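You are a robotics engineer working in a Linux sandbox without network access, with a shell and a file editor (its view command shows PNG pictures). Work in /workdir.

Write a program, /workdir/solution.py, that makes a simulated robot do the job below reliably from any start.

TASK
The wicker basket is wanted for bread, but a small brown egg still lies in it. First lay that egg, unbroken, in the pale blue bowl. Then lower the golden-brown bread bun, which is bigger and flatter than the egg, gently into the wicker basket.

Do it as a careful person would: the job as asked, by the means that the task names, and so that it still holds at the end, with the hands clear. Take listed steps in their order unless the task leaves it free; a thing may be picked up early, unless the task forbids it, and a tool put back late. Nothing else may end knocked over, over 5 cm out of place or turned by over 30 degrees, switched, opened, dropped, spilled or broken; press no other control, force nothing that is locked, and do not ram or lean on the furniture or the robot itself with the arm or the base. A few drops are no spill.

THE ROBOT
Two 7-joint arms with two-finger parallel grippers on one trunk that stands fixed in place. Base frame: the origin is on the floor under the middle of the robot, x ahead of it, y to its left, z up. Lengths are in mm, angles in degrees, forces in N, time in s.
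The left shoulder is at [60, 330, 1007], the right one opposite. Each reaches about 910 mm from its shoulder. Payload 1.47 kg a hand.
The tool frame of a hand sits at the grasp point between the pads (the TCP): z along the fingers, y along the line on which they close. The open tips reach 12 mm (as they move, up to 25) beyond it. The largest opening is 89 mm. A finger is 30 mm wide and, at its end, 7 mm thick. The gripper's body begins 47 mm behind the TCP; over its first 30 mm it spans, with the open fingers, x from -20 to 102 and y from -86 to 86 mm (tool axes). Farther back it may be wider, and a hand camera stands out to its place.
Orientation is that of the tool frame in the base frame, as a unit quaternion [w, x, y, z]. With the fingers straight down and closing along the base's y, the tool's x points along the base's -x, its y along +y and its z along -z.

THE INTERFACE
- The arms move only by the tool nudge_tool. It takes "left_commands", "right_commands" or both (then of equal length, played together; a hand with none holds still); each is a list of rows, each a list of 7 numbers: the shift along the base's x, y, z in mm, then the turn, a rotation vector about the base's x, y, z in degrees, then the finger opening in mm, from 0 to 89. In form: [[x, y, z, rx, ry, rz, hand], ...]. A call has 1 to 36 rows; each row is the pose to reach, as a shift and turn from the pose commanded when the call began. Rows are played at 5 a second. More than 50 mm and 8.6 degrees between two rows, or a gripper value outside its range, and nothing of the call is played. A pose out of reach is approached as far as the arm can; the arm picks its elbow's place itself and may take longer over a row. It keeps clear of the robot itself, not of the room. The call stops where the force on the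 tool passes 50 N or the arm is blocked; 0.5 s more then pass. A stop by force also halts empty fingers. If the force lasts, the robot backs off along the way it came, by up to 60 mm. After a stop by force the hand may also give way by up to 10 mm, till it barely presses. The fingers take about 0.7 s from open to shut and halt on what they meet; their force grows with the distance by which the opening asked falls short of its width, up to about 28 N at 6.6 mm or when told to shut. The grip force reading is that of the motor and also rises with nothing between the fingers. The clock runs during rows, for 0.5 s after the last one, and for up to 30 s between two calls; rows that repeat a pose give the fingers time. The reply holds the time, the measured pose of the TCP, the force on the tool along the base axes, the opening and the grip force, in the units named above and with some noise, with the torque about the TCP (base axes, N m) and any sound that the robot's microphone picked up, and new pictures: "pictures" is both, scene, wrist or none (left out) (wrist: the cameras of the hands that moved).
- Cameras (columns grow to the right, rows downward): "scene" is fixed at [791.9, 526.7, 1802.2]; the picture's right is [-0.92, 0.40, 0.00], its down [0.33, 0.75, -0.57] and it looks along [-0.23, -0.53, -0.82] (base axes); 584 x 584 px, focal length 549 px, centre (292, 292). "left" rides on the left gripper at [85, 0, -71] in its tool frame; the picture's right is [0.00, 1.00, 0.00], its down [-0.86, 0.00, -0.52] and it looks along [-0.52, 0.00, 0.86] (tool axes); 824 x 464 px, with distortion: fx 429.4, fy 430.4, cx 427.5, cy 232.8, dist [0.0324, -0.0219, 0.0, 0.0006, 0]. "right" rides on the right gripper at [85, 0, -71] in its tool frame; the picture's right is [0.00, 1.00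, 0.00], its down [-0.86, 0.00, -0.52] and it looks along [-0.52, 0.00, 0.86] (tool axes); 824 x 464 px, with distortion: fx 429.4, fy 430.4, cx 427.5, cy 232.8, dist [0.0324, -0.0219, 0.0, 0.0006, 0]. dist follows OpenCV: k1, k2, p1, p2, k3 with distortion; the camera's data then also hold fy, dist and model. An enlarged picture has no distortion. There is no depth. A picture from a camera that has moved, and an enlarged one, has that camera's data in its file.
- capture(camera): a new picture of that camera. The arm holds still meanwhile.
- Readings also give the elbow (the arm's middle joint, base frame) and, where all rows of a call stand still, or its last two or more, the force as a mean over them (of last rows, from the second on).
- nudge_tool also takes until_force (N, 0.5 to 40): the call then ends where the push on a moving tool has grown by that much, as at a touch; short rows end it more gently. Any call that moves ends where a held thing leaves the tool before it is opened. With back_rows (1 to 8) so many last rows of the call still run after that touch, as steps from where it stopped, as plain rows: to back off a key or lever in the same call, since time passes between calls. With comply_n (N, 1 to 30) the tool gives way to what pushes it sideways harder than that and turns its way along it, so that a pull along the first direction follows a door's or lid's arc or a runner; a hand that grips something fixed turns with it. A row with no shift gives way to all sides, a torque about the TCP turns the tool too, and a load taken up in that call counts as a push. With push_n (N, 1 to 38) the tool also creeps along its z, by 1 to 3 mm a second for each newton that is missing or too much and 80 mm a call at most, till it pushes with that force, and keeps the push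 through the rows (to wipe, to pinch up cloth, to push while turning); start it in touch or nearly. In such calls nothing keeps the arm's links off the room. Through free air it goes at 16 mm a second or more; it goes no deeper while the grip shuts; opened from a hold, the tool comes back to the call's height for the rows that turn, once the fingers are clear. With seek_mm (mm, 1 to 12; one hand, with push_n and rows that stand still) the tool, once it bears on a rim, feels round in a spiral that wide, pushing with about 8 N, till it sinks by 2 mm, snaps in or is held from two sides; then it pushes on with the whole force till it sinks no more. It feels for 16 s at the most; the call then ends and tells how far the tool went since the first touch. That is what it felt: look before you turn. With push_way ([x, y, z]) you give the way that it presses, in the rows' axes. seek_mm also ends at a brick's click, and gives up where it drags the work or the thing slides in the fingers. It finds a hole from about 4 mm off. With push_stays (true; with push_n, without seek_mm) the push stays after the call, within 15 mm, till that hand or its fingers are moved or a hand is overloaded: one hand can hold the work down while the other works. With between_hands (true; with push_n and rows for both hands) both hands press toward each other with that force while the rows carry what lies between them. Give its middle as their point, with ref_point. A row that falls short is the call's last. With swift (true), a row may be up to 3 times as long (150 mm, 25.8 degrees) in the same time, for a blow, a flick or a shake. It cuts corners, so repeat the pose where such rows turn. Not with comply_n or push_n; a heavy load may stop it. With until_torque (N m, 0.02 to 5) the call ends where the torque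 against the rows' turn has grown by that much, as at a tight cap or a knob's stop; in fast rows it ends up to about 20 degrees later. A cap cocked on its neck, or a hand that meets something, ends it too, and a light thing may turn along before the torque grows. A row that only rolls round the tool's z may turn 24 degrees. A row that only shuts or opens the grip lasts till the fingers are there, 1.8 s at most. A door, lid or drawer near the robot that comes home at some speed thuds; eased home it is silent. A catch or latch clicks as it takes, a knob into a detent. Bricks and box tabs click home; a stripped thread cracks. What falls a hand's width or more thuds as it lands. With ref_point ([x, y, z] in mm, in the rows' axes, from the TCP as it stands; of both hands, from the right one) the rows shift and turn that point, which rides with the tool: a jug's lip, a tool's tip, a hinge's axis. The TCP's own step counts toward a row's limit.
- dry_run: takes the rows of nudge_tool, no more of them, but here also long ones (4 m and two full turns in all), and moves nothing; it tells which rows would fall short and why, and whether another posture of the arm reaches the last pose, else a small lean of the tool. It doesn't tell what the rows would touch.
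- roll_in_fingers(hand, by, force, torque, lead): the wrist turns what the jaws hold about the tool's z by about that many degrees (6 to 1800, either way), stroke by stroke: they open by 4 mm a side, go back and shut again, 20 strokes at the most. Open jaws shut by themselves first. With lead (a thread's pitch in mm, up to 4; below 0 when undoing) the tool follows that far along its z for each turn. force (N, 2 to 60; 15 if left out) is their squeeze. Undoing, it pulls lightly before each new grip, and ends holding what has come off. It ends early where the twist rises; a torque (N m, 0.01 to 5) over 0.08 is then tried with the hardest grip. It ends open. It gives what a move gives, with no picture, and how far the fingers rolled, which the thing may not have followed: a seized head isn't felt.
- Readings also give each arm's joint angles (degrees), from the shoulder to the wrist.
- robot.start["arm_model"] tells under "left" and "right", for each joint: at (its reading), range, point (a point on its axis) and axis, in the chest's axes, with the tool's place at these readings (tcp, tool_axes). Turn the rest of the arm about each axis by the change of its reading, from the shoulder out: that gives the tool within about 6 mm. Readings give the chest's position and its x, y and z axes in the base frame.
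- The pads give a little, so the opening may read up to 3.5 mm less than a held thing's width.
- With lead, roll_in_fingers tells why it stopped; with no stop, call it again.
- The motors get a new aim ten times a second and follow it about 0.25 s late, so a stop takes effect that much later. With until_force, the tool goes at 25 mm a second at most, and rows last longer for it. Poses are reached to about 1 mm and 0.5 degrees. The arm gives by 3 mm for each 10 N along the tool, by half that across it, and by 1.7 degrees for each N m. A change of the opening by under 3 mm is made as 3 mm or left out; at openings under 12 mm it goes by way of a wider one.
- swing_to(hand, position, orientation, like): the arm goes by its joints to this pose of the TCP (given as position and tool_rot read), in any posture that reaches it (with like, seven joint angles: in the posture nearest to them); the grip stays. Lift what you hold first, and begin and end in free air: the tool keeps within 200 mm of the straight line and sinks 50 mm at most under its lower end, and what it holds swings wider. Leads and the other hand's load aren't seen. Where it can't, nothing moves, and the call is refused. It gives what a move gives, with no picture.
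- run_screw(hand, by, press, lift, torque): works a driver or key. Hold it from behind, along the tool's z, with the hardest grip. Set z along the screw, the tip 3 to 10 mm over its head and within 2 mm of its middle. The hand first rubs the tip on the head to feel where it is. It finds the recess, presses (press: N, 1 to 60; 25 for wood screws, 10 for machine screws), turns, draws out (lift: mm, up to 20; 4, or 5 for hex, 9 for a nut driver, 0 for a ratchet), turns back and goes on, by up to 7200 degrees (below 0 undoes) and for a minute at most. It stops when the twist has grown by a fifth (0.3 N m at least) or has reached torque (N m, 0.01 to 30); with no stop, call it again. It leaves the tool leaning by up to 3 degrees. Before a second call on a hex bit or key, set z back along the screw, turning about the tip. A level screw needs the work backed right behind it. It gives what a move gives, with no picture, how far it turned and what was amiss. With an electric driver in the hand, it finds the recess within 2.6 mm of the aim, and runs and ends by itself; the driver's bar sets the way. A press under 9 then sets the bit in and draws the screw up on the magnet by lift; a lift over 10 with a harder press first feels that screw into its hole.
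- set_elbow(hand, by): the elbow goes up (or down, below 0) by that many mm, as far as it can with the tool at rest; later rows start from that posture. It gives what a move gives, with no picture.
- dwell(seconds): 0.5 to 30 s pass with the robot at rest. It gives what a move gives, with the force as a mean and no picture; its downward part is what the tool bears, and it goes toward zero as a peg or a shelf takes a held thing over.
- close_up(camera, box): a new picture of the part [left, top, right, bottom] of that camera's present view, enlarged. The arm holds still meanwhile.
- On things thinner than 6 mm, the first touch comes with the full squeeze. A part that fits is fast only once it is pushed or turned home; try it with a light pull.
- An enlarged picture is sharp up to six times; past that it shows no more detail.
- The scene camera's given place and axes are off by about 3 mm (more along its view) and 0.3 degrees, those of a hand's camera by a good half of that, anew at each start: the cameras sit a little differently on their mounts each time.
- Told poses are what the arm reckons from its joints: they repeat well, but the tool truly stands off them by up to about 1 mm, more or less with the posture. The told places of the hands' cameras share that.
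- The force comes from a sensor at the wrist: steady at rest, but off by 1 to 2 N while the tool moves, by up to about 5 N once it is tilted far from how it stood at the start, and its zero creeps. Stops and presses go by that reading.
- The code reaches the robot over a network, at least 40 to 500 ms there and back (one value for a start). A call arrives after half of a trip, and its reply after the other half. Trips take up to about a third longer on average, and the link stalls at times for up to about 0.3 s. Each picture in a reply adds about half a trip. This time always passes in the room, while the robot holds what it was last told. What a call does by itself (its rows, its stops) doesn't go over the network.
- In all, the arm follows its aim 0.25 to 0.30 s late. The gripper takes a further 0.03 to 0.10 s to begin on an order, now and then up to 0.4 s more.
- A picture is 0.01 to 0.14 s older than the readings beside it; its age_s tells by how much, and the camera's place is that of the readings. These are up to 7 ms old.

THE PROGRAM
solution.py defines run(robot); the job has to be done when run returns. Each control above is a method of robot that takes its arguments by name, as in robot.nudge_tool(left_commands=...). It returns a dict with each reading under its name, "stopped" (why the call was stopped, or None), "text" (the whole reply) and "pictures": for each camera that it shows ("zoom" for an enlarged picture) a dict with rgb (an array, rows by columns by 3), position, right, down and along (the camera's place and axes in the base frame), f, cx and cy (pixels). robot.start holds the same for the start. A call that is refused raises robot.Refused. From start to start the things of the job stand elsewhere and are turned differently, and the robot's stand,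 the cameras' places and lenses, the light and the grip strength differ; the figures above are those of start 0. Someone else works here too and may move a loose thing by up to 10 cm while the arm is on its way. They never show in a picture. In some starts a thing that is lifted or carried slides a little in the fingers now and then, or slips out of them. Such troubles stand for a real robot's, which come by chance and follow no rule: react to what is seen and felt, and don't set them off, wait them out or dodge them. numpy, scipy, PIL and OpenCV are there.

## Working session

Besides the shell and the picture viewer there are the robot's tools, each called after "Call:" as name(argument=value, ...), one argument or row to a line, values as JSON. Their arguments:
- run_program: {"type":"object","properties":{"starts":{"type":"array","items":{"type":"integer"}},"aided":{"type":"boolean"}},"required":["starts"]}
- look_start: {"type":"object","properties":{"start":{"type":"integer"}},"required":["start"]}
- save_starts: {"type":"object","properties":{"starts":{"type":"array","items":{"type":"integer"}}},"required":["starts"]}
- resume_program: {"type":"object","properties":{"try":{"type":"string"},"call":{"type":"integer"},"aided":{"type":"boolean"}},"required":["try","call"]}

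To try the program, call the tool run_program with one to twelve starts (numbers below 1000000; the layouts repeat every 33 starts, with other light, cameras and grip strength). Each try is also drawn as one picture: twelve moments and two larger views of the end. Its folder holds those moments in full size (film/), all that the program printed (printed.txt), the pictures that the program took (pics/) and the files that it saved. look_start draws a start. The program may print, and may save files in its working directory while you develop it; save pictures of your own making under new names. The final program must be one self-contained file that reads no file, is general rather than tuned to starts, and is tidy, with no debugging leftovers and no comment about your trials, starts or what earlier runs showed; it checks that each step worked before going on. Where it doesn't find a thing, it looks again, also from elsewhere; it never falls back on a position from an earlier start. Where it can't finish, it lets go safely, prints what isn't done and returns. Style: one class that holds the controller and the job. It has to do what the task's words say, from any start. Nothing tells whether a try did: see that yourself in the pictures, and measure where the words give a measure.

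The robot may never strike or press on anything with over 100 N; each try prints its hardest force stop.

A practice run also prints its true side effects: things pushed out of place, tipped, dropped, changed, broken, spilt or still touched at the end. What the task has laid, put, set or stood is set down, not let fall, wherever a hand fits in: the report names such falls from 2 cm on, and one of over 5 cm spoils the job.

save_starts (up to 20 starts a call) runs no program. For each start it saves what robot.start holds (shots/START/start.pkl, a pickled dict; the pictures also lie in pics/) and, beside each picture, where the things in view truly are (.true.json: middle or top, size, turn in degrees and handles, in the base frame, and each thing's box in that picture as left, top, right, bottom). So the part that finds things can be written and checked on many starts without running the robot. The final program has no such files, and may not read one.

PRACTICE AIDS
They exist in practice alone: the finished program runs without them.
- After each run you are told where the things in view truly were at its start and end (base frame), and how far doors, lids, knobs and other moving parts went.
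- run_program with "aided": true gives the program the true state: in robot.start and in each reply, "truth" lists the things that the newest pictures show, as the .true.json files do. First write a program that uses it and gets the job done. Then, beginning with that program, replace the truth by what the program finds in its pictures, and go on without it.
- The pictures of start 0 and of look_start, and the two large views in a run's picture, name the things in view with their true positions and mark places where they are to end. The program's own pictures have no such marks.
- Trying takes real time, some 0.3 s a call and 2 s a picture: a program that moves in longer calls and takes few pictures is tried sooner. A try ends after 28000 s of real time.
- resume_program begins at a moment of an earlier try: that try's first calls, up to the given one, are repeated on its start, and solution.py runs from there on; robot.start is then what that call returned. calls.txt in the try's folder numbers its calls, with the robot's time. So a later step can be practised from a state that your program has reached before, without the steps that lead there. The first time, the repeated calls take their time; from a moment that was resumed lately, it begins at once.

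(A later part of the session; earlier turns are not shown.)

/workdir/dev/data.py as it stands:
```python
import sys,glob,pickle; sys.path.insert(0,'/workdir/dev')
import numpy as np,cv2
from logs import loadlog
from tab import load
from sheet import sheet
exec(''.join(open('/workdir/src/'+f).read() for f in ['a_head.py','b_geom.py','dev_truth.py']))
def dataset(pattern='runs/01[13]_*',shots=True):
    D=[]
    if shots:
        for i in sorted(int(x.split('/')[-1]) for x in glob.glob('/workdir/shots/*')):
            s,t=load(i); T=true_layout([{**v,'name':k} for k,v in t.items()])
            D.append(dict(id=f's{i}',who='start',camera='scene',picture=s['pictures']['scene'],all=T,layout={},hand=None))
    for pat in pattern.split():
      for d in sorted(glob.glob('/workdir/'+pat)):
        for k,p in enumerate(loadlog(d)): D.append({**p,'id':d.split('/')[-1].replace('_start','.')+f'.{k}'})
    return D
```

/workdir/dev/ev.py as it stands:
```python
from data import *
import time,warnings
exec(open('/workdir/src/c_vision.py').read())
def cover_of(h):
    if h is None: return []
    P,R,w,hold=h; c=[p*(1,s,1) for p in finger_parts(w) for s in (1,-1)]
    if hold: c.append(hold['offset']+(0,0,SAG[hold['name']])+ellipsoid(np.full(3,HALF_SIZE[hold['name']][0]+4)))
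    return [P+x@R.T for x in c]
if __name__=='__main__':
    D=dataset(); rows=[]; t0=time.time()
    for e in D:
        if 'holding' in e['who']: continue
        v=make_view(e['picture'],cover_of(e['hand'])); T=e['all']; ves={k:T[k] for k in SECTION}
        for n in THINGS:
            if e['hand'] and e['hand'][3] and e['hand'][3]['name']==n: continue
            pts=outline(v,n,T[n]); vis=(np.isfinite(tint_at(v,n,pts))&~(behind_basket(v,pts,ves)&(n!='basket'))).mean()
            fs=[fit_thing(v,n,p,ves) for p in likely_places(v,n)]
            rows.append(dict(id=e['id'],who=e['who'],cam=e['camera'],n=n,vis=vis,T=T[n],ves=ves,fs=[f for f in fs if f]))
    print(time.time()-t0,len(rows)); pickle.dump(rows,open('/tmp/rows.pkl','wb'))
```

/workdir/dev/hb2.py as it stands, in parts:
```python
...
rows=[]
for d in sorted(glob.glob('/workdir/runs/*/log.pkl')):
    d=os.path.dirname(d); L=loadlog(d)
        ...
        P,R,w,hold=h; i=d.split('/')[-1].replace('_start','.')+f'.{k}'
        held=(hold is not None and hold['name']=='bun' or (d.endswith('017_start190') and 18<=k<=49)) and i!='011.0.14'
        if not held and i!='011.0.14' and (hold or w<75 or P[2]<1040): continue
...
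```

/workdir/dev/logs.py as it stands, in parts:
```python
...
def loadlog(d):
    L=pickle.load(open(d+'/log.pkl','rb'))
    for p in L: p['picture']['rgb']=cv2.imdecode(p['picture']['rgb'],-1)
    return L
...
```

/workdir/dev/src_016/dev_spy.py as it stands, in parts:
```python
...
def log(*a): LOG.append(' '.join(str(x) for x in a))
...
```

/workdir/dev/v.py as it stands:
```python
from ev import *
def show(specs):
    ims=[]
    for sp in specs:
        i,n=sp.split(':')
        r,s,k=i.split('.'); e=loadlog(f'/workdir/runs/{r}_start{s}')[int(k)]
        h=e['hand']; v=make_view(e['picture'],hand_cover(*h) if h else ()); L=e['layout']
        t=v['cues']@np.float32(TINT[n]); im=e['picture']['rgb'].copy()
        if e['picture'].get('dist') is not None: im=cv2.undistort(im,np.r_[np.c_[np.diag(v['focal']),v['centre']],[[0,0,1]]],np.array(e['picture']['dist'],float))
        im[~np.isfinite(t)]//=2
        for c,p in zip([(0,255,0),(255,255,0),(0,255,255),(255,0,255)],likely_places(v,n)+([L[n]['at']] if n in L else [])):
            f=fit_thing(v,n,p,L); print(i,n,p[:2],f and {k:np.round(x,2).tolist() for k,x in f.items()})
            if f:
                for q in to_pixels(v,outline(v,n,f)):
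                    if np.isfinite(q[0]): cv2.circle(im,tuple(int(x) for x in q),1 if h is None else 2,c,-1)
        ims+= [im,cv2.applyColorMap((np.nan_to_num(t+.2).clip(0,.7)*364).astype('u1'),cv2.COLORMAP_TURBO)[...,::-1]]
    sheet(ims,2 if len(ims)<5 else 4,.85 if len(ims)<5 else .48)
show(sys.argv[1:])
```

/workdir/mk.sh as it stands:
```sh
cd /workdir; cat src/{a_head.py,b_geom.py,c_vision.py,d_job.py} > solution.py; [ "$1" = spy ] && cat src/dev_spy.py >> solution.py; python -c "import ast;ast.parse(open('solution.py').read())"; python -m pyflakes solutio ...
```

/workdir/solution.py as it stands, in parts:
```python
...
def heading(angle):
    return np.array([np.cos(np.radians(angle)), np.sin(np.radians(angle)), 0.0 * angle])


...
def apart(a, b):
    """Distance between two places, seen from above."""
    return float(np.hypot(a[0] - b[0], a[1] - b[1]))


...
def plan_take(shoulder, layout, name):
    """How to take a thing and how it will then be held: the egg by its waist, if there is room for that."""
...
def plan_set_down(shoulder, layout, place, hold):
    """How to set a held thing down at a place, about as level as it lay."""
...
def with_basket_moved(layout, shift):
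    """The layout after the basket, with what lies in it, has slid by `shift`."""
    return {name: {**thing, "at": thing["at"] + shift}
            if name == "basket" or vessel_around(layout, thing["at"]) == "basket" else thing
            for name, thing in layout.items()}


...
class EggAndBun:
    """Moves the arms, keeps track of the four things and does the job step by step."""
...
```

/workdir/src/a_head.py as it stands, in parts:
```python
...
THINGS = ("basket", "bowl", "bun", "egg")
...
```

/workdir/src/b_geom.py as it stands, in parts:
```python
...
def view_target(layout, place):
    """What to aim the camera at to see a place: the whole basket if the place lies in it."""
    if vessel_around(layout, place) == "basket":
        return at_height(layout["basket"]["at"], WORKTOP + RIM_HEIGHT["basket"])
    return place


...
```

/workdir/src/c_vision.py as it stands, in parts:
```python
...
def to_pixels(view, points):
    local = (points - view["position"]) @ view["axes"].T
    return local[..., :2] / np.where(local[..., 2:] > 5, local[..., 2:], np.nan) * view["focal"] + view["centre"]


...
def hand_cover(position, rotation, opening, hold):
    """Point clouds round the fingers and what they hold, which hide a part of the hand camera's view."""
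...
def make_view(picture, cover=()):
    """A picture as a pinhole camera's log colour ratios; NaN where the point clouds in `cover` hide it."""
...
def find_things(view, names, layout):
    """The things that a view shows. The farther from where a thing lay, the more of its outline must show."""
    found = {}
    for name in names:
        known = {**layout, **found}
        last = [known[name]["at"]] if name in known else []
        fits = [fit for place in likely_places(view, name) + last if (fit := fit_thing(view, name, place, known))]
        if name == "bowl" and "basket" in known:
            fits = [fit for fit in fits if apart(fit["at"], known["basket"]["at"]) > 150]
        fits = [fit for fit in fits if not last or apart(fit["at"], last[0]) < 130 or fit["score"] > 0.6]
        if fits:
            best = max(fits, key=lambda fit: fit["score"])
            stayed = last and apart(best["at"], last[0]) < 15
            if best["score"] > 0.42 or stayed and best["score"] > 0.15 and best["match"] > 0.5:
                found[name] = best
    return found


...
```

```bash
cd /workdir/dev; cat > st2.py <<'EOF'
# scores of the thing in the middle of each view from above, and of the watched thing on the way down
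from ev import *
import glob,os
out={}
for d in sorted(glob.glob('/workdir/runs/01[5-9]*/log.pkl')+glob.glob('/workdir/runs/02*/log.pkl')):
    d=os.path.dirname(d); L=loadlog(d)
    for k,e in enumerate(L):
        h=e['hand']
        if h is None or 'holding' in e['who'] or (d.endswith('017_start190') and k>18): continue
        i=d.split('/')[-1].replace('_start','.')+f'.{k}'
        v=make_view(e['picture'],hand_cover(*h)); hold=h[3]
        f=find_things(v,[n for n in THINGS if not(hold and hold['name']==n)],e['layout'])
        nxt={**L[min(k+1,len(L)-1)]['layout']}
        if 'inspect' in e['who']:
            for n in nxt:
                if hold and hold['name']==n: continue
                px=to_pixels(v,view_target(nxt,nxt[n]['at']))
                if np.hypot(*(px-(425,195)))<70: out.setdefault(('above',n),[]).append((round(float(f[n]['score']),2) if n in f else 0,i))
        else:
            n='basket' if 'slide' in e['who'] else ('bowl' if hold['name']=='egg' else 'basket') if hold else ('egg' if h[2]<75 else 'bun')
            out.setdefault(('near',n),[]).append((round(float(f[n]['score']),2) if n in f else 0,i))
for k,v in sorted(out.items()): print(k,len(v),sorted(v)[:7])
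EOF
time python st2.py
```

```text
('above', 'basket') 163 [(0.46, '016.180.9'), (0.49, '015.160.4'), (0.5, '016.174.17'), (0.53, '015.160.6'), (0.54, '016.174.3'), (0.54, '016.174.9'), (0.56, '016.174.2')]
('above', 'bowl') 82 [(0.44, '015.152.11'), (0.46, '015.136.19'), (0.5, '017.200.10'), (0.54, '016.167.12'), (0.63, '015.162.7'), (0.63, '016.168.12'), (0.63, '016.180.8')]
('above', 'bun') 92 [(0.72, '016.181.2'), (0.77, '016.168.4'), (0.77, '016.170.10'), (0.77, '016.181.12'), (0.79, '015.152.24'), (0.79, '015.152.25'), (0.82, '015.151.24')]
('above', 'egg') 113 [(0.89, '015.151.2'), (0.92, '016.180.8'), (0.95, '015.136.19'), (0.95, '015.151.11'), (0.95, '016.174.8'), (0.95, '016.178.3'), (0.95, '017.198.3')]
('near', 'basket') 48 [(0.21, '016.174.16'), (0.23, '015.133.15'), (0.24, '017.189.16'), (0.3, '016.176.18'), (0.31, '017.203.16'), (0.32, '015.160.19'), (0.32, '016.173.16')]
('near', 'bowl') 72 [(0.28, '015.144.5'), (0.42, '016.174.7'), (0.44, '017.203.7'), (0.45, '016.168.11'), (0.47, '015.150.5'), (0.47, '015.152.9'), (0.47, '017.200.9')]
('near', 'bun') 74 [(0.41, '016.176.14'), (0.56, '015.146.10'), (0.6, '016.170.12'), (0.64, '015.146.11'), (0.65, '017.190.17'), (0.65, '017.194.12'), (0.67, '015.136.23')]
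('near', 'egg') 72 [(1.0, '015.132.3'), (1.0, '015.132.4'), (1.0, '015.133.3'), (1.0, '015.133.4'), (1.0, '015.136.15'), (1.0, '015.136.16'), (1.0, '015.139.12')]
real	2m7.519s
user	2m10.429s
sys	0m2.658s
```

```bash
cd /workdir/dev; sed -i "s#/workdir/runs/\*/log.pkl#/workdir/runs/01[1-9]*/log.pkl#" hb2.py; python hb2.py; python v.py 016.180.9:basket 015.152.11:bowl
```

```text
held 256 [[1.84 1.67 1.41 1.18]
 [1.96 2.09 1.8  1.68]
 [2.15 2.29 1.91 1.8 ]
 [2.54 2.88 2.3  2.19]]
(True, '016.181.16', 'take>holding', array([1.84, 2.34, 1.41, 1.18]))
(True, '017.190.42', 'locate>inspect>look', array([1.87, 2.18, 1.81, 1.69]))
(True, '017.190.28', 'locate>inspect>look', array([1.91, 2.16, 1.8 , 1.69]))
(True, '013.3.14', 'transfer>take>holding', array([2.01, 2.31, 1.89, 1.8 ]))
(True, '013.17.15', 'transfer>take>holding', array([2.03, 2.23, 1.84, 1.74]))
(True, '016.181.15', 'take>holding', array([2.03, 1.67, 1.76, 1.48]))
empty 327 [0.68  1.25  1.417 2.01 ] 0.0581039755351682
(False, '015.160.14', 'take>approach>look', array([2.01, 1.5 , 2.36, 2.14]))
(False, '016.168.15', 'take>approach>look', array([1.99, 1.75, 1.97, 1.85]))
(False, '015.133.10', 'take>approach>look', array([1.94, 2.19, 0.46, 0.45]))
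(False, '017.187.11', 'take>approach>look', array([1.92, 1.88, 1.53, 0.89]))
(False, '016.171.11', 'take>approach>look', array([1.88, 1.7 , 1.62, 0.86]))
(False, '017.200.13', 'take>approach>look', array([1.88, 1.81, 1.42, 0.85]))
(False, '013.3.10', 'ansfer>take>approach>look', array([1.84, 1.61, 1.37, 0.96]))
(False, '013.17.13', 'ansfer>take>approach>look', array([1.81, 0.97, 1.88, 1.75]))
(False, '016.167.15', 'take>approach>look', array([1.81, 1.89, 1.15, 0.73]))
(False, '016.182.16', 'take>approach>look', array([1.77, 1.  , 1.89, 1.77]))
(False, '016.180.11', 'take>approach>look', array([1.76, 0.09, 2.38, 2.19]))
(False, '015.162.10', 'take>approach>look', array([1.75, 1.23, 2.12, 1.86]))
(False, '017.192.11', 'take>approach>look', array([1.75, 0.99, 2.06, 1.83]))
(False, '011.0.18', 'ansfer>take>approach>look', array([1.73, 1.66, 1.37, 0.6 ]))
(False, '013.27.10', 'ansfer>take>approach>look', array([1.59, 0.89, 1.88, 1.76]))
(False, '013.17.21', 'transfer>inspect>look', array([1.43, 1.65, 1.2 , 1.26]))
016.180.9 basket [ 756. -173.] {'at': [753.63, -166.44, 960.5], 'match': 0.76, 'score': 0.46, 'error': 4.8, 'ground': 0.019999999552965164}
016.180.9 basket [465.  76.] None
016.180.9 basket [465.  13.] None
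016.180.9 basket [ 753.41469784 -166.80408342] {'at': [753.58, -166.4, 960.5], 'match': 0.76, 'score': 0.46, 'error': 4.8, 'ground': 0.019999999552965164}
015.152.11 bowl [ 684. -335.] {'at': [678.97, -331.51, 934.5], 'match': 0.67, 'score': 0.44, 'error': 3.73, 'ground': -0.05000000074505806}
015.152.11 bowl [600. -77.] {'at': [606.88, -85.37, 934.5], 'match': 0.29, 'score': 0.05, 'error': 6.33, 'ground': -0.6299999952316284}
015.152.11 bowl [600. -53.] {'at': [607.35, -62.65, 934.5], 'match': 0.39, 'score': 0.08, 'error': 5.71, 'ground': -0.6600000262260437}
015.152.11 bowl [ 677.46361216 -331.92898882] {'at': [678.97, -331.51, 934.5], 'match': 0.67, 'score': 0.44, 'error': 3.73, 'ground': -0.05000000074505806}
```

View /workdir/dev/a.png

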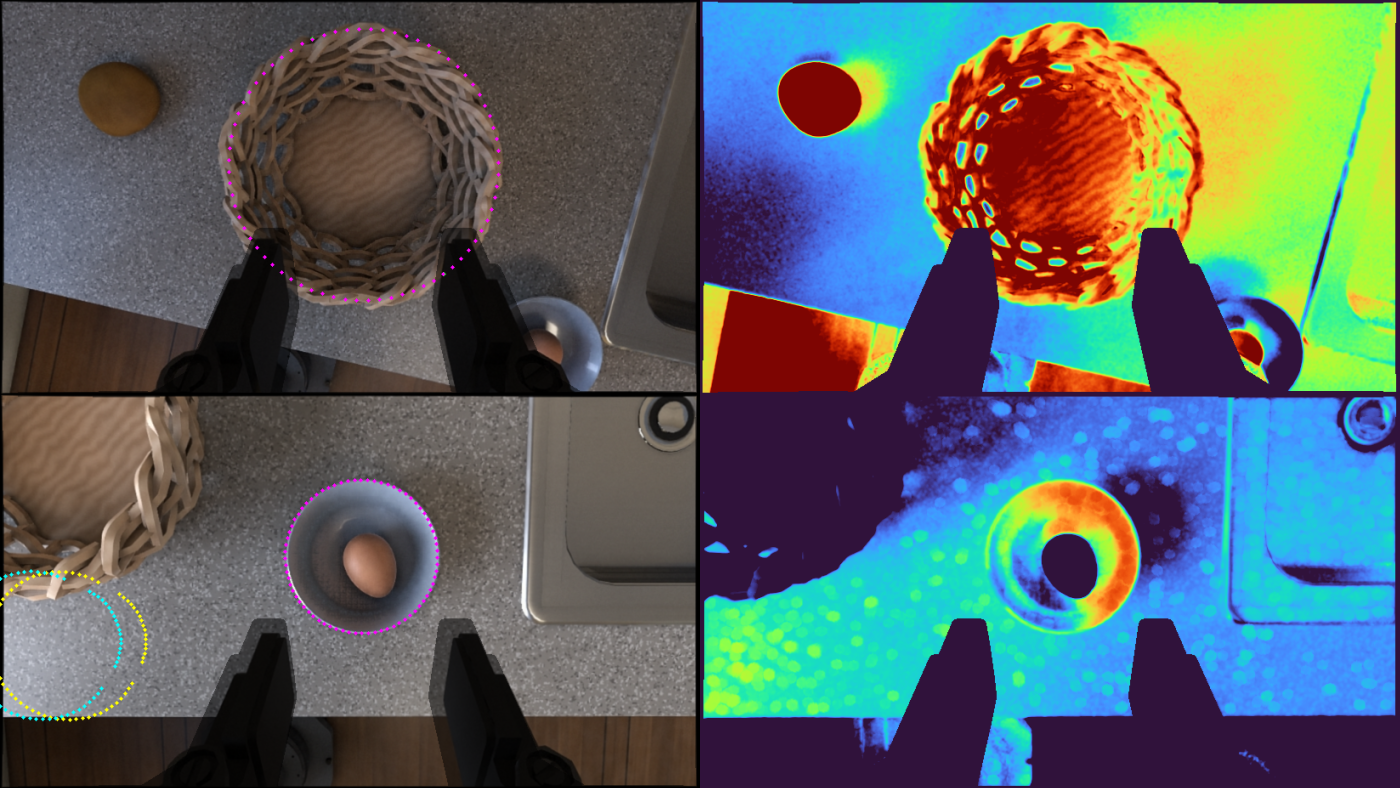

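```bash
cd /workdir; sed -i 's/stayed = last and apart(best\["at"\], last\[0\]) < 15/stayed = last and apart(best["at"], last[0]) < 22/' src/c_vision.py; grep -n "stayed =" src/c_vision.py; bash mk.sh spy
```

```text
173:            stayed = last and apart(best["at"], last[0]) < 22
```

Call:
run_program(
  starts=[190,1001,2002,3003,4004,5005,6006,7007,8008,9009,10010,11012],
)

```text
start 190: the program ran to its end; ended at 217 s after 88 calls; force stops 0; side effects: none; picture: runs/018_start190/film.png
truly, at the start (base frame, mm): egg middle [758.0, 48.0, 935.0], turned -83.0 degrees; blue bowl middle [679.0, -277.0, 935.0], turned -20.0 degrees; bun middle [674.0, 318.0, 928.0]; wicker basket middle [768.0, 20.0, 960.0], turned 180.0 degrees
truly, at the end (base frame, mm): egg middle [671.0, -284.0, 941.0], turned -86.0 degrees; blue bowl middle [679.0, -277.0, 935.0], turned -20.0 degrees; bun middle [778.0, 4.0, 934.0]; wicker basket middle [770.0, 11.0, 960.0], turned 169.0 degrees
Done: the egg lies in the bowl.
Done: the bun lies in the basket.

start 1001: the program ran to its end; ended at 147 s after 71 calls; force stops 0; side effects: none; picture: runs/018_start1001/film.png
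truly, at the start (base frame, mm): egg middle [610.0, 49.0, 935.0], turned -97.0 degrees; blue bowl middle [629.0, -251.0, 935.0], turned 149.0 degrees; bun middle [604.0, 349.0, 928.0]; wicker basket middle [617.0, 20.0, 960.0], turned 180.0 degrees
truly, at the end (base frame, mm): egg middle [625.0, -256.0, 941.0], turned -86.0 degrees; blue bowl middle [629.0, -251.0, 935.0], turned 149.0 degrees; bun middle [623.0, 14.0, 934.0]; wicker basket middle [617.0, 20.0, 960.0], turned 180.0 degrees
Done: the egg lies in the bowl.
Done: the bun lies in the basket.

start 2002: the program ran to its end; ended at 129 s after 66 calls; force stops 0; side effects: none; picture: runs/018_start2002/film.png
truly, at the start (base frame, mm): egg middle [690.0, -12.0, 935.0], turned -83.0 degrees; blue bowl middle [641.0, -336.0, 935.0], turned 27.0 degrees; bun middle [807.0, 181.0, 928.0]; wicker basket middle [700.0, -40.0, 960.0], turned 180.0 degrees
truly, at the end (base frame, mm): egg middle [633.0, -340.0, 941.0], turned -111.0 degrees; blue bowl middle [641.0, -336.0, 935.0], turned 27.0 degrees; bun middle [704.0, -40.0, 934.0]; wicker basket middle [700.0, -40.0, 960.0], turned 180.0 degrees
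Done: the egg lies in the bowl.
Done: the bun lies in the basket.

start 3003: the program ran to its end; ended at 128 s after 60 calls; force stops 0; side effects: none; picture: runs/018_start3003/film.png
truly, at the start (base frame, mm): egg middle [661.0, 46.0, 935.0], turned -86.0 degrees; blue bowl middle [706.0, -309.0, 935.0], turned 153.0 degrees; bun middle [788.0, 275.0, 928.0]; wicker basket middle [668.0, 20.0, 960.0], turned 180.0 degrees
truly, at the end (base frame, mm): egg middle [699.0, -314.0, 941.0], turned -86.0 degrees; blue bowl middle [706.0, -309.0, 935.0], turned 153.0 degrees; bun middle [668.0, 19.0, 934.0]; wicker basket middle [668.0, 20.0, 960.0], turned 180.0 degrees
Done: the egg lies in the bowl.
Done: the bun lies in the basket.

start 4004: the program ran to its end; ended at 146 s after 66 calls; force stops 0; side effects: none; picture: runs/018_start4004/film.png
truly, at the start (base frame, mm): egg middle [610.0, 49.0, 935.0], turned -97.0 degrees; blue bowl middle [629.0, -251.0, 935.0], turned 149.0 degrees; bun middle [604.0, 349.0, 928.0]; wicker basket middle [617.0, 20.0, 960.0], turned 180.0 degrees
truly, at the end (base frame, mm): egg middle [626.0, -255.0, 941.0], turned -85.0 degrees; blue bowl middle [629.0, -251.0, 935.0], turned 149.0 degrees; bun middle [622.0, 17.0, 934.0]; wicker basket middle [617.0, 20.0, 960.0], turned 180.0 degrees
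truly, parts that move: sink unit cupboard door turns from 0 (shut) to 94 (open) degrees: 0 at the start, 0 to 0 on the way, 0 at the end
Done: the egg lies in the bowl.
Done: the bun lies in the basket.

start 5005: the program ran to its end; ended at 128 s after 60 calls; force stops 0; side effects: none; picture: runs/018_start5005/film.png
truly, at the start (base frame, mm): egg middle [690.0, -12.0, 935.0], turned -83.0 degrees; blue bowl middle [641.0, -336.0, 935.0], turned 27.0 degrees; bun middle [807.0, 181.0, 928.0]; wicker basket middle [700.0, -40.0, 960.0], turned -180.0 degrees
truly, at the end (base frame, mm): egg middle [636.0, -341.0, 941.0], turned -112.0 degrees; blue bowl middle [641.0, -336.0, 935.0], turned 27.0 degrees; bun middle [701.0, -39.0, 934.0]; wicker basket middle [700.0, -40.0, 960.0], turned -180.0 degrees
Done: the egg lies in the bowl.
Done: the bun lies in the basket.

start 6006: the program ran to its end; ended at 124 s after 60 calls; force stops 0; side effects: none; picture: runs/018_start6006/film.png
truly, at the start (base frame, mm): egg middle [661.0, 46.0, 935.0], turned -86.0 degrees; blue bowl middle [706.0, -309.0, 935.0], turned 153.0 degrees; bun middle [787.0, 276.0, 928.0]; wicker basket middle [668.0, 20.0, 960.0], turned -180.0 degrees
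truly, at the end (base frame, mm): egg middle [699.0, -312.0, 941.0], turned -85.0 degrees; blue bowl middle [706.0, -309.0, 935.0], turned 153.0 degrees; bun middle [672.0, 17.0, 934.0]; wicker basket middle [668.0, 20.0, 960.0], turned -180.0 degrees
Done: the egg lies in the bowl.
Done: the bun lies in the basket.

start 7007: the program ran to its end; ended at 131 s after 60 calls; force stops 0; side effects: none; picture: runs/018_start7007/film.png
truly, at the start (base frame, mm): egg middle [610.0, 49.0, 935.0], turned -97.0 degrees; blue bowl middle [629.0, -251.0, 935.0], turned 149.0 degrees; bun middle [604.0, 349.0, 928.0]; wicker basket middle [617.0, 20.0, 960.0], turned 180.0 degrees
truly, at the end (base frame, mm): egg middle [626.0, -252.0, 941.0], turned -83.0 degrees; blue bowl middle [629.0, -251.0, 935.0], turned 149.0 degrees; bun middle [621.0, 15.0, 934.0]; wicker basket middle [617.0, 20.0, 960.0], turned 180.0 degrees
truly, parts that move: sink unit cupboard door turns from 0 (shut) to 94 (open) degrees: 0 at the start, 0 to 0 on the way, 0 at the end
Done: the egg lies in the bowl.
Done: the bun lies in the basket.

start 8008: the program ran to its end; ended at 134 s after 60 calls; force stops 0; side effects: none; picture: runs/018_start8008/film.png
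truly, at the start (base frame, mm): egg middle [690.0, -12.0, 935.0], turned -83.0 degrees; blue bowl middle [641.0, -336.0, 935.0], turned 27.0 degrees; bun middle [807.0, 181.0, 928.0]; wicker basket middle [700.0, -40.0, 960.0], turned 180.0 degrees
truly, at the end (base frame, mm): egg middle [634.0, -339.0, 941.0], turned -111.0 degrees; blue bowl middle [641.0, -336.0, 935.0], turned 27.0 degrees; bun middle [701.0, -42.0, 934.0]; wicker basket middle [700.0, -40.0, 960.0], turned 180.0 degrees
Done: the egg lies in the bowl.
Done: the bun lies in the basket.

start 9009: the program ran to its end; ended at 150 s after 60 calls; force stops 0; side effects: none; picture: runs/018_start9009/film.png
truly, at the start (base frame, mm): egg middle [661.0, 46.0, 935.0], turned -86.0 degrees; blue bowl middle [706.0, -309.0, 935.0], turned 153.0 degrees; bun middle [788.0, 275.0, 928.0]; wicker basket middle [668.0, 20.0, 960.0], turned 180.0 degrees
truly, at the end (base frame, mm): egg middle [699.0, -315.0, 941.0], turned -87.0 degrees; blue bowl middle [706.0, -309.0, 935.0], turned 153.0 degrees; bun middle [672.0, 16.0, 934.0]; wicker basket middle [668.0, 20.0, 960.0], turned 180.0 degrees
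Done: the egg lies in the bowl.
Done: the bun lies in the basket.

start 10010: the program ran to its end; ended at 146 s after 66 calls; force stops 0; side effects: none; picture: runs/018_start10010/film.png
truly, at the start (base frame, mm): egg middle [610.0, 50.0, 935.0], turned -97.0 degrees; blue bowl middle [629.0, -251.0, 935.0], turned 149.0 degrees; bun middle [603.0, 350.0, 928.0]; wicker basket middle [617.0, 20.0, 960.0], turned -180.0 degrees
truly, at the end (base frame, mm): egg middle [626.0, -253.0, 941.0], turned -85.0 degrees; blue bowl middle [629.0, -251.0, 935.0], turned 149.0 degrees; bun middle [625.0, 18.0, 934.0]; wicker basket middle [617.0, 20.0, 960.0], turned -180.0 degrees
Done: the egg lies in the bowl.
Done: the bun lies in the basket.

start 11012: the program ran to its end; ended at 124 s after 58 calls; force stops 0; side effects: none; picture: runs/018_start11012/film.png
truly, at the start (base frame, mm): egg middle [690.0, -39.0, 935.0], turned -83.0 degrees; blue bowl middle [538.0, -368.0, 935.0], turned 129.0 degrees; bun middle [564.0, 172.0, 928.0]; wicker basket middle [700.0, -67.0, 960.0], turned 180.0 degrees
truly, at the end (base frame, mm): egg middle [532.0, -371.0, 941.0], turned -114.0 degrees; blue bowl middle [538.0, -368.0, 935.0], turned 129.0 degrees; bun middle [707.0, -66.0, 934.0]; wicker basket middle [700.0, -67.0, 960.0], turned 180.0 degrees
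Done: the egg lies in the bowl.
Done: the bun lies in the basket.
```

```bash
cd /workdir; grep -oHE "[a-z]+ -?[0-9]+,-?[0-9]+ s[0-9.]+ e[0-9]+( t-?[0-9]+)? MOVED([2-9][0-9]|1[0-9][0-9])" runs/01[5-8]*/log.txt | head -30; grep -L "^Done: the egg" runs/01[5-8]*/printed.txt; grep -l "not in the hand" runs/0*/printed.txt; grep -hE "stopped|REFUSED" runs/01[5-8]*/log.txt | awk '{print $2}' | sort | uniq -c; python -c "
import random; random.seed(5); r=list(range(33)); random.shuffle(r); r=r+r[:3]
print([33*random.randint(400,30000)+k for k in r])"
```

```text
runs/015_start139/log.txt:egg 512,115 s0.47 e3 t40 MOVED48
runs/015_start139/log.txt:egg 756,-305 s0.60 e5 t-7 MOVED48
runs/017_start190/printed.txt
     54 set_down>lower_to_rest
[681388, 680886, 494225, 150202, 156202, 15126, 955484, 18969, 239689, 849741, 246198, 192531, 956592, 193223, 326013, 352370, 228276, 596288, 960567, 746168, 689800, 234658, 209623, 760004, 226083, 979670, 427601, 336293, 36524, 403786, 461860, 192676, 170758, 298456, 83652, 372059]
```

```bash
cd /workdir; grep -n -B4 -A6 "MOVED48" runs/015_start139/log.txt | cut -c1-170
```

```text
78-130.3 PIC19 take>approach>look right
79-       basket 754,-44 s0.21 e12 MOVED12 | bun 631,120 s1.00 e3
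80-135.8 take>approach r [629.7, 120.8, 981.5] F[0.4, 0.0, 0.2] w88.8 f0.1 
81-135.8 PIC20 take>approach>look right
82:       bun 631,121 s1.00 e2 | egg 512,115 s0.47 e3 t40 MOVED487
83-139.1 locate>inspect>travel>rise r [624.8, 122.0, 1070.0] F[0.1, 0.0, 0.3] w88.8 f0.0 
84-143.2 locate>inspect>travel r [701.3, -75.3, 1224.2] F[0.3, 0.1, 0.0] w88.8 f0.0 
85-143.2 PIC21 locate>inspect>look right
86:       basket 764,-51 s0.77 e4 | bowl 758,-303 s0.65 e5 | bun 634,118 s0.50 e4 | egg 756,-305 s0.60 e5 t-7 MOVED486
87-146.4 locate>inspect>travel r [598.7, 90.7, 1147.7] F[0.0, 0.0, 0.3] w88.8 f0.1 
88-146.4 PIC22 locate>inspect>look right
89-       bun 633,119 s1.00 e3
90-150.5 take>approach>hover>travel r [632.0, 119.3, 1070.1] F[-0.1, 0.4, 0.1] w88.8 f0.0 
91-150.5 PIC23 take>approach>look right
92-       basket 756,-43 s0.26 e11 | bun 632,120 s1.00 e3
```

Call:
run_program(
  starts=[681388,680886,494225,150202,156202,15126,955484,18969,239689,849741,246198,192531],
)

```text
start 681388: the program ran to its end; ended at 146 s after 65 calls; force stops 0; side effects: none; picture: runs/019_start681388/film.png
truly, at the start (base frame, mm): egg middle [690.0, 108.0, 935.0], turned -83.0 degrees; blue bowl middle [681.0, -243.0, 935.0], turned -87.0 degrees; bun middle [565.0, 338.0, 928.0]; wicker basket middle [700.0, 80.0, 960.0], turned -180.0 degrees
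truly, at the end (base frame, mm): egg middle [675.0, -249.0, 941.0], turned -81.0 degrees; blue bowl middle [681.0, -243.0, 935.0], turned -87.0 degrees; bun middle [706.0, 75.0, 934.0]; wicker basket middle [700.0, 80.0, 960.0], turned -180.0 degrees
Done: the egg lies in the bowl.
Done: the bun lies in the basket.

start 680886: the program ran to its end; ended at 126 s after 61 calls; force stops 0; side effects: none; picture: runs/019_start680886/film.png
truly, at the start (base frame, mm): egg middle [740.0, 32.0, 935.0], turned -83.0 degrees; blue bowl middle [734.0, -218.0, 935.0], turned 0.0 degrees; bun middle [858.0, 228.0, 928.0]; wicker basket middle [750.0, 4.0, 960.0], turned 180.0 degrees
truly, at the end (base frame, mm): egg middle [725.0, -224.0, 941.0], turned -69.0 degrees; blue bowl middle [734.0, -218.0, 935.0], turned 0.0 degrees; bun middle [749.0, 5.0, 934.0]; wicker basket middle [750.0, 4.0, 960.0], turned 180.0 degrees
Done: the egg lies in the bowl.
Done: the bun lies in the basket.

start 494225: the program ran to its end; ended at 189 s after 86 calls; force stops 0; side effects: none; picture: runs/019_start494225/film.png
truly, at the start (base frame, mm): egg middle [827.0, -2.0, 935.0], turned -83.0 degrees; blue bowl middle [587.0, -161.0, 935.0], turned -158.0 degrees; bun middle [649.0, 203.0, 928.0]; wicker basket middle [837.0, -30.0, 960.0], turned 180.0 degrees
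truly, at the end (base frame, mm): egg middle [580.0, -165.0, 941.0], turned -101.0 degrees; blue bowl middle [587.0, -161.0, 935.0], turned -158.0 degrees; bun middle [832.0, -31.0, 934.0]; wicker basket middle [832.0, -29.0, 960.0], turned 176.0 degrees
Done: the egg lies in the bowl.
Done: the bun lies in the basket.

start 150202: the program ran to its end; ended at 239 s after 103 calls; force stops 0; side effects: none; picture: runs/019_start150202/film.png
truly, at the start (base frame, mm): egg middle [806.0, -52.0, 935.0], turned -83.0 degrees; blue bowl middle [782.0, -380.0, 935.0], turned 162.0 degrees; bun middle [787.0, 208.0, 928.0]; wicker basket middle [816.0, -80.0, 960.0], turned -180.0 degrees
truly, at the end (base frame, mm): egg middle [777.0, -388.0, 941.0], turned -83.0 degrees; blue bowl middle [782.0, -380.0, 935.0], turned 162.0 degrees; bun middle [828.0, -84.0, 934.0]; wicker basket middle [821.0, -79.0, 960.0], turned 167.0 degrees
Done: the egg lies in the bowl.
Done: the bun lies in the basket.

start 156202: the program ran to its end; ended at 130 s after 60 calls; force stops 0; side effects: none; picture: runs/019_start156202/film.png
truly, at the start (base frame, mm): egg middle [690.0, -86.0, 935.0], turned -83.0 degrees; blue bowl middle [699.0, -359.0, 935.0], turned 3.0 degrees; bun middle [754.0, 134.0, 928.0]; wicker basket middle [700.0, -114.0, 960.0], turned 180.0 degrees
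truly, at the end (base frame, mm): egg middle [690.0, -362.0, 941.0], turned -104.0 degrees; blue bowl middle [699.0, -359.0, 935.0], turned 3.0 degrees; bun middle [706.0, -121.0, 934.0]; wicker basket middle [700.0, -114.0, 960.0], turned 180.0 degrees
truly, parts that move: tap spout turns from 0 (shut) to 60 (open) degrees: 0 at the start, 0 to 0 on the way, 0 at the end
Done: the egg lies in the bowl.
Done: the bun lies in the basket.

start 15126: the program ran to its end; ended at 133 s after 61 calls; force stops 0; side effects: none; picture: runs/019_start15126/film.png
truly, at the start (base frame, mm): egg middle [690.0, -96.0, 935.0], turned -83.0 degrees; blue bowl middle [876.0, -340.0, 935.0], turned 112.0 degrees; bun middle [759.0, 233.0, 928.0]; wicker basket middle [700.0, -124.0, 960.0], turned 180.0 degrees
truly, at the end (base frame, mm): egg middle [883.0, -343.0, 941.0], turned -101.0 degrees; blue bowl middle [876.0, -340.0, 935.0], turned 112.0 degrees; bun middle [706.0, -126.0, 934.0]; wicker basket middle [700.0, -124.0, 960.0], turned 180.0 degrees
truly, parts that move: tap spout turns from 0 (shut) to 60 (open) degrees: 0 at the start, 0 to 0 on the way, 0 at the end
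Done: the egg lies in the bowl.
Done: the bun lies in the basket.

start 955484: the program ran to its end; ended at 144 s after 60 calls; force stops 0; side effects: none; picture: runs/019_start955484/film.png
truly, at the start (base frame, mm): egg middle [690.0, -90.0, 935.0], turned -83.0 degrees; blue bowl middle [541.0, -354.0, 935.0], turned 52.0 degrees; bun middle [817.0, 279.0, 928.0]; wicker basket middle [700.0, -118.0, 960.0], turned 180.0 degrees
truly, at the end (base frame, mm): egg middle [534.0, -358.0, 941.0], turned -107.0 degrees; blue bowl middle [541.0, -354.0, 935.0], turned 52.0 degrees; bun middle [705.0, -123.0, 934.0]; wicker basket middle [700.0, -118.0, 960.0], turned 180.0 degrees
Done: the egg lies in the bowl.
Done: the bun lies in the basket.

start 18969: the program ran to its end; ended at 127 s after 60 calls; force stops 0; side effects: none; picture: runs/019_start18969/film.png
truly, at the start (base frame, mm): egg middle [690.0, -85.0, 935.0], turned -83.0 degrees; blue bowl middle [809.0, -364.0, 935.0], turned -92.0 degrees; bun middle [828.0, 116.0, 928.0]; wicker basket middle [700.0, -113.0, 960.0], turned -180.0 degrees
truly, at the end (base frame, mm): egg middle [809.0, -367.0, 941.0], turned -108.0 degrees; blue bowl middle [809.0, -364.0, 935.0], turned -92.0 degrees; bun middle [701.0, -116.0, 934.0]; wicker basket middle [700.0, -113.0, 960.0], turned 180.0 degrees
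Done: the egg lies in the bowl.
Done: the bun lies in the basket.

start 239689: the program ran to its end; ended at 130 s after 60 calls; force stops 0; side effects: none; picture: runs/019_start239689/film.png
truly, at the start (base frame, mm): egg middle [690.0, -69.0, 935.0], turned -83.0 degrees; blue bowl middle [770.0, -340.0, 935.0], turned -176.0 degrees; bun middle [861.0, 95.0, 928.0]; wicker basket middle [700.0, -97.0, 960.0], turned 180.0 degrees
truly, at the end (base frame, mm): egg middle [767.0, -339.0, 941.0], turned -107.0 degrees; blue bowl middle [770.0, -340.0, 935.0], turned -176.0 degrees; bun middle [695.0, -99.0, 934.0]; wicker basket middle [700.0, -97.0, 960.0], turned 180.0 degrees
truly, parts that move: tap spout turns from 0 (shut) to 60 (open) degrees: 0 at the start, 0 to 0 on the way, 0 at the end
Done: the egg lies in the bowl.
Done: the bun lies in the basket.

start 849741: the program ran to its end; ended at 139 s after 60 calls; force stops 0; side effects: none; picture: runs/019_start849741/film.png
truly, at the start (base frame, mm): egg middle [635.0, 48.0, 935.0], turned -89.0 degrees; blue bowl middle [783.0, -228.0, 935.0], turned -161.0 degrees; bun middle [631.0, 273.0, 928.0]; wicker basket middle [644.0, 20.0, 960.0], turned 180.0 degrees
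truly, at the end (base frame, mm): egg middle [782.0, -231.0, 941.0], turned -84.0 degrees; blue bowl middle [783.0, -228.0, 935.0], turned -161.0 degrees; bun middle [648.0, 14.0, 934.0]; wicker basket middle [644.0, 20.0, 960.0], turned 180.0 degrees
truly, parts that move: sink unit cupboard door turns from 0 (shut) to 94 (open) degrees: 0 at the start, 0 to 0 on the way, 0 at the end
Done: the egg lies in the bowl.
Done: the bun lies in the basket.

start 246198: the program ran to its end; ended at 160 s after 63 calls; force stops 0; side effects: none; picture: runs/019_start246198/film.png
truly, at the start (base frame, mm): egg middle [690.0, 156.0, 935.0], turned -83.0 degrees; blue bowl middle [695.0, -123.0, 935.0], turned 24.0 degrees; bun middle [641.0, 320.0, 928.0]; wicker basket middle [700.0, 128.0, 960.0], turned 180.0 degrees
truly, at the end (base frame, mm): egg middle [696.0, -129.0, 941.0], turned -128.0 degrees; blue bowl middle [695.0, -123.0, 935.0], turned 24.0 degrees; bun middle [707.0, 126.0, 934.0]; wicker basket middle [700.0, 128.0, 960.0], turned 180.0 degrees
Done: the egg lies in the bowl.
Done: the bun lies in the basket.

start 192531: the program ran to its end; ended at 145 s after 60 calls; force stops 0; side effects: none; picture: runs/019_start192531/film.png
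truly, at the start (base frame, mm): egg middle [655.0, 47.0, 935.0], turned -85.0 degrees; blue bowl middle [676.0, -331.0, 935.0], turned -180.0 degrees; bun middle [542.0, 327.0, 928.0]; wicker basket middle [662.0, 20.0, 960.0], turned -180.0 degrees
truly, at the end (base frame, mm): egg middle [669.0, -334.0, 941.0], turned -86.0 degrees; blue bowl middle [676.0, -331.0, 935.0], turned -180.0 degrees; bun middle [668.0, 18.0, 934.0]; wicker basket middle [662.0, 20.0, 960.0], turned 180.0 degrees
Done: the egg lies in the bowl.
Done: the bun lies in the basket.
```

```bash
cd /workdir; cat > src/dev_fault.py <<'EOF'

# practice only: make the program's belief stale once, as if the thing had been moved after the last look
_take,_set=EggAndBun.take,EggAndBun.set_down
F={}
def stale(job,moment,name):
    if 'rng' not in F:
        F['rng']=r=np.random.default_rng(int(job.robot.start['pictures']['scene']['rgb'].sum())%2**31)
        F['todo']={('take','egg'):r.choice(['egg','basket']),('set','bowl'):'bowl',('take','bun'):'bun',('set','basket'):'basket'}
    n=F['todo'].pop((moment,name),None); r=F['rng']
    if n is None: return
    for _ in range(60):
        d=(r.uniform(25,60) if n=='egg' else r.uniform(50,100))*heading(r.uniform(0,360)); L=job.layout
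        new=with_basket_moved(L,d) if n=='basket' else {**L,n:{**L[n],'at':L[n]['at']+d}}
        if n=='egg' and apart(new['egg']['at'],L['basket']['at'])>45 or new[n]['at'][0]<540: continue
        h=F['hand']; sh=job.shoulder[h]
        if (plan_take(sh,new,name) if moment=='take' else plan_set_down(sh,new,new[name]['at'],job.hold)):
            job.layout=new; log('STALE',moment,name,n,d.round()); return
def take(s,hand,name): F['hand']=hand; stale(s,'take',name); return _take(s,hand,name)
def set_down(s,hand,v): F['hand']=hand; stale(s,'set',v); return _set(s,hand,v)
EggAndBun.take,EggAndBun.set_down=take,set_down
EOF
bash mk.sh spy; cat src/dev_fault.py >> solution.py; python -c "import solution"
```

```text
(no output)
```

Call:
run_program(
  starts=[956592,193223,326013,352370,228276,596288,960567,746168,689800,234658,209623,760004],
)

```text
start 956592: the program ran to its end; ended at 179 s after 86 calls; force stops 0; side effects: none; picture: runs/020_start956592/film.png
truly, at the start (base frame, mm): egg middle [740.0, -116.0, 935.0], turned -83.0 degrees; blue bowl middle [680.0, -384.0, 935.0], turned 180.0 degrees; bun middle [578.0, 57.0, 928.0]; wicker basket middle [750.0, -144.0, 960.0], turned 180.0 degrees
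truly, at the end (base frame, mm): egg middle [674.0, -388.0, 941.0], turned -104.0 degrees; blue bowl middle [680.0, -384.0, 935.0], turned 180.0 degrees; bun middle [757.0, -147.0, 934.0]; wicker basket middle [750.0, -144.0, 960.0], turned 180.0 degrees
truly, parts that move: sink unit cupboard door turns from 0 (shut) to 94 (open) degrees: 0 at the start, 0 to 0 on the way, 0 at the end
Done: the egg lies in the bowl.
Done: the bun lies in the basket.

start 193223: the program ran to its end; ended at 192 s after 104 calls; force stops 0; side effects: none; picture: runs/020_start193223/film.png
truly, at the start (base frame, mm): egg middle [617.0, -8.0, 935.0], turned -89.0 degrees; blue bowl middle [737.0, -315.0, 935.0], turned -94.0 degrees; bun middle [527.0, 280.0, 928.0]; wicker basket middle [630.0, -30.0, 960.0], turned -180.0 degrees
truly, at the end (base frame, mm): egg middle [736.0, -314.0, 941.0], turned -87.0 degrees; blue bowl middle [737.0, -315.0, 935.0], turned -94.0 degrees; bun middle [635.0, -37.0, 934.0]; wicker basket middle [630.0, -30.0, 960.0], turned -180.0 degrees
Done: the egg lies in the bowl.
Done: the bun lies in the basket.

start 326013: the program ran to its end; ended at 223 s after 100 calls; force stops 0; side effects: none; picture: runs/020_start326013/film.png
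truly, at the start (base frame, mm): egg middle [741.0, -2.0, 935.0], turned -83.0 degrees; blue bowl middle [717.0, -245.0, 935.0], turned 95.0 degrees; bun middle [825.0, 261.0, 928.0]; wicker basket middle [751.0, -30.0, 960.0], turned 180.0 degrees
truly, at the end (base frame, mm): egg middle [710.0, -254.0, 941.0], turned -69.0 degrees; blue bowl middle [717.0, -245.0, 935.0], turned 95.0 degrees; bun middle [754.0, -34.0, 934.0]; wicker basket middle [751.0, -30.0, 960.0], turned 180.0 degrees
Done: the egg lies in the bowl.
Done: the bun lies in the basket.

start 352370: the program ran to its end; ended at 225 s after 117 calls; force stops 0; side effects: egg broken; egg was dropped, not set down; picture: runs/020_start352370/film.png
truly, at the start (base frame, mm): egg middle [735.0, -2.0, 935.0], turned -83.0 degrees; blue bowl middle [634.0, -333.0, 935.0], turned 57.0 degrees; bun middle [681.0, 302.0, 928.0]; wicker basket middle [745.0, -30.0, 960.0], turned 180.0 degrees
truly, at the end (base frame, mm): blue bowl middle [704.0, -349.0, 935.0], turned 58.0 degrees; bun middle [752.0, -39.0, 934.0]; wicker basket middle [745.0, -31.0, 960.0], turned -180.0 degrees
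The egg is not in the hand any more.
Done: the egg lies in the bowl.
Done: the bun lies in the basket.

start 228276: the program ran to its end; ended at 200 s after 93 calls; force stops 0; side effects: none; picture: runs/020_start228276/film.png
truly, at the start (base frame, mm): egg middle [740.0, -136.0, 935.0], turned -83.0 degrees; blue bowl middle [608.0, -395.0, 935.0], turned -154.0 degrees; bun middle [766.0, 110.0, 928.0]; wicker basket middle [750.0, -164.0, 960.0], turned 180.0 degrees
truly, at the end (base frame, mm): egg middle [603.0, -399.0, 941.0], turned -105.0 degrees; blue bowl middle [608.0, -395.0, 935.0], turned -154.0 degrees; bun middle [749.0, -160.0, 934.0]; wicker basket middle [750.0, -164.0, 960.0], turned -180.0 degrees
Done: the egg lies in the bowl.
Done: the bun lies in the basket.

start 596288: the program ran to its end; ended at 217 s after 112 calls; force stops 0; side effects: none; picture: runs/020_start596288/film.png
truly, at the start (base frame, mm): egg middle [610.0, 49.0, 935.0], turned -97.0 degrees; blue bowl middle [629.0, -251.0, 935.0], turned 149.0 degrees; bun middle [604.0, 349.0, 928.0]; wicker basket middle [617.0, 20.0, 960.0], turned 180.0 degrees
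truly, at the end (base frame, mm): egg middle [626.0, -254.0, 941.0], turned -83.0 degrees; blue bowl middle [629.0, -251.0, 935.0], turned 149.0 degrees; bun middle [622.0, 12.0, 934.0]; wicker basket middle [617.0, 20.0, 960.0], turned 180.0 degrees
The bun is not in the hand any more.
Done: the egg lies in the bowl.
Done: the bun lies in the basket.

start 960567: the program ran to its end; ended at 178 s after 90 calls; force stops 0; side effects: none; picture: runs/020_start960567/film.png
truly, at the start (base frame, mm): egg middle [740.0, -109.0, 935.0], turned -83.0 degrees; blue bowl middle [597.0, -401.0, 935.0], turned -122.0 degrees; bun middle [575.0, 236.0, 928.0]; wicker basket middle [750.0, -137.0, 960.0], turned -180.0 degrees
truly, at the end (base frame, mm): egg middle [596.0, -402.0, 941.0], turned -110.0 degrees; blue bowl middle [597.0, -401.0, 935.0], turned -122.0 degrees; bun middle [751.0, -140.0, 934.0]; wicker basket middle [750.0, -137.0, 960.0], turned -180.0 degrees
Done: the egg lies in the bowl.
Done: the bun lies in the basket.

start 746168: the program ran to its end; ended at 176 s after 90 calls; force stops 0; side effects: none; picture: runs/020_start746168/film.png
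truly, at the start (base frame, mm): egg middle [635.0, 48.0, 935.0], turned -89.0 degrees; blue bowl middle [714.0, -316.0, 935.0], turned 142.0 degrees; bun middle [763.0, 235.0, 928.0]; wicker basket middle [644.0, 20.0, 960.0], turned 180.0 degrees
truly, at the end (base frame, mm): egg middle [707.0, -319.0, 941.0], turned -91.0 degrees; blue bowl middle [714.0, -316.0, 935.0], turned 142.0 degrees; bun middle [649.0, 17.0, 934.0]; wicker basket middle [644.0, 20.0, 960.0], turned 180.0 degrees
Done: the egg lies in the bowl.
Done: the bun lies in the basket.

start 689800: the program ran to its end; ended at 182 s after 87 calls; force stops 0; side effects: none; picture: runs/020_start689800/film.png
truly, at the start (base frame, mm): egg middle [629.0, -50.0, 935.0], turned -94.0 degrees; blue bowl middle [688.0, -326.0, 935.0], turned -89.0 degrees; bun middle [610.0, 174.0, 928.0]; wicker basket middle [637.0, -80.0, 960.0], turned -180.0 degrees
truly, at the end (base frame, mm): egg middle [685.0, -331.0, 941.0], turned -83.0 degrees; blue bowl middle [688.0, -326.0, 935.0], turned -89.0 degrees; bun middle [639.0, -83.0, 934.0]; wicker basket middle [637.0, -80.0, 960.0], turned 180.0 degrees
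Done: the egg lies in the bowl.
Done: the bun lies in the basket.

start 234658: the program ran to its end; ended at 257 s after 117 calls; force stops 0; side effects: none; picture: runs/020_start234658/film.png
truly, at the start (base frame, mm): egg middle [826.0, 48.0, 935.0], turned -83.0 degrees; blue bowl middle [819.0, -223.0, 935.0], turned -161.0 degrees; bun middle [869.0, 340.0, 928.0]; wicker basket middle [836.0, 20.0, 960.0], turned 180.0 degrees
truly, at the end (base frame, mm): egg middle [814.0, -224.0, 941.0], turned -111.0 degrees; blue bowl middle [819.0, -223.0, 935.0], turned -161.0 degrees; bun middle [842.0, 16.0, 934.0]; wicker basket middle [843.0, 14.0, 960.0], turned 172.0 degrees
Done: the egg lies in the bowl.
Done: the bun lies in the basket.

start 209623: the program ran to its end; ended at 285 s after 128 calls; force stops 0; side effects: none; picture: runs/020_start209623/film.png
truly, at the start (base frame, mm): egg middle [835.0, 48.0, 935.0], turned -83.0 degrees; blue bowl middle [756.0, -305.0, 935.0], turned 126.0 degrees; bun middle [631.0, 117.0, 928.0]; wicker basket middle [845.0, 20.0, 960.0], turned 180.0 degrees
truly, at the end (base frame, mm): egg middle [751.0, -312.0, 941.0], turned -77.0 degrees; blue bowl middle [756.0, -305.0, 935.0], turned 126.0 degrees; bun middle [849.0, 14.0, 934.0]; wicker basket middle [844.0, 13.0, 960.0], turned 168.0 degrees
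truly, parts that move: tap spout turns from 0 (shut) to 60 (open) degrees: 0 at the start, 0 to 0 on the way, 0 at the end; sink unit cupboard door turns from 0 (shut) to 94 (open) degrees: 0 at the start, 0 to 0 on the way, 0 at the end
Done: the egg lies in the bowl.
Done: the bun lies in the basket.

start 760004: the program ran to its end; ended at 196 s after 92 calls; force stops 0; side effects: none; picture: runs/020_start760004/film.png
truly, at the start (base frame, mm): egg middle [690.0, -145.0, 935.0], turned -83.0 degrees; blue bowl middle [701.0, -383.0, 935.0], turned -101.0 degrees; bun middle [829.0, 105.0, 928.0]; wicker basket middle [700.0, -173.0, 960.0], turned 180.0 degrees
truly, at the end (base frame, mm): egg middle [692.0, -382.0, 941.0], turned -132.0 degrees; blue bowl middle [701.0, -383.0, 935.0], turned -101.0 degrees; bun middle [689.0, -176.0, 934.0]; wicker basket middle [700.0, -173.0, 960.0], turned 180.0 degrees
Done: the egg lies in the bowl.
Done: the bun lies in the basket.
```

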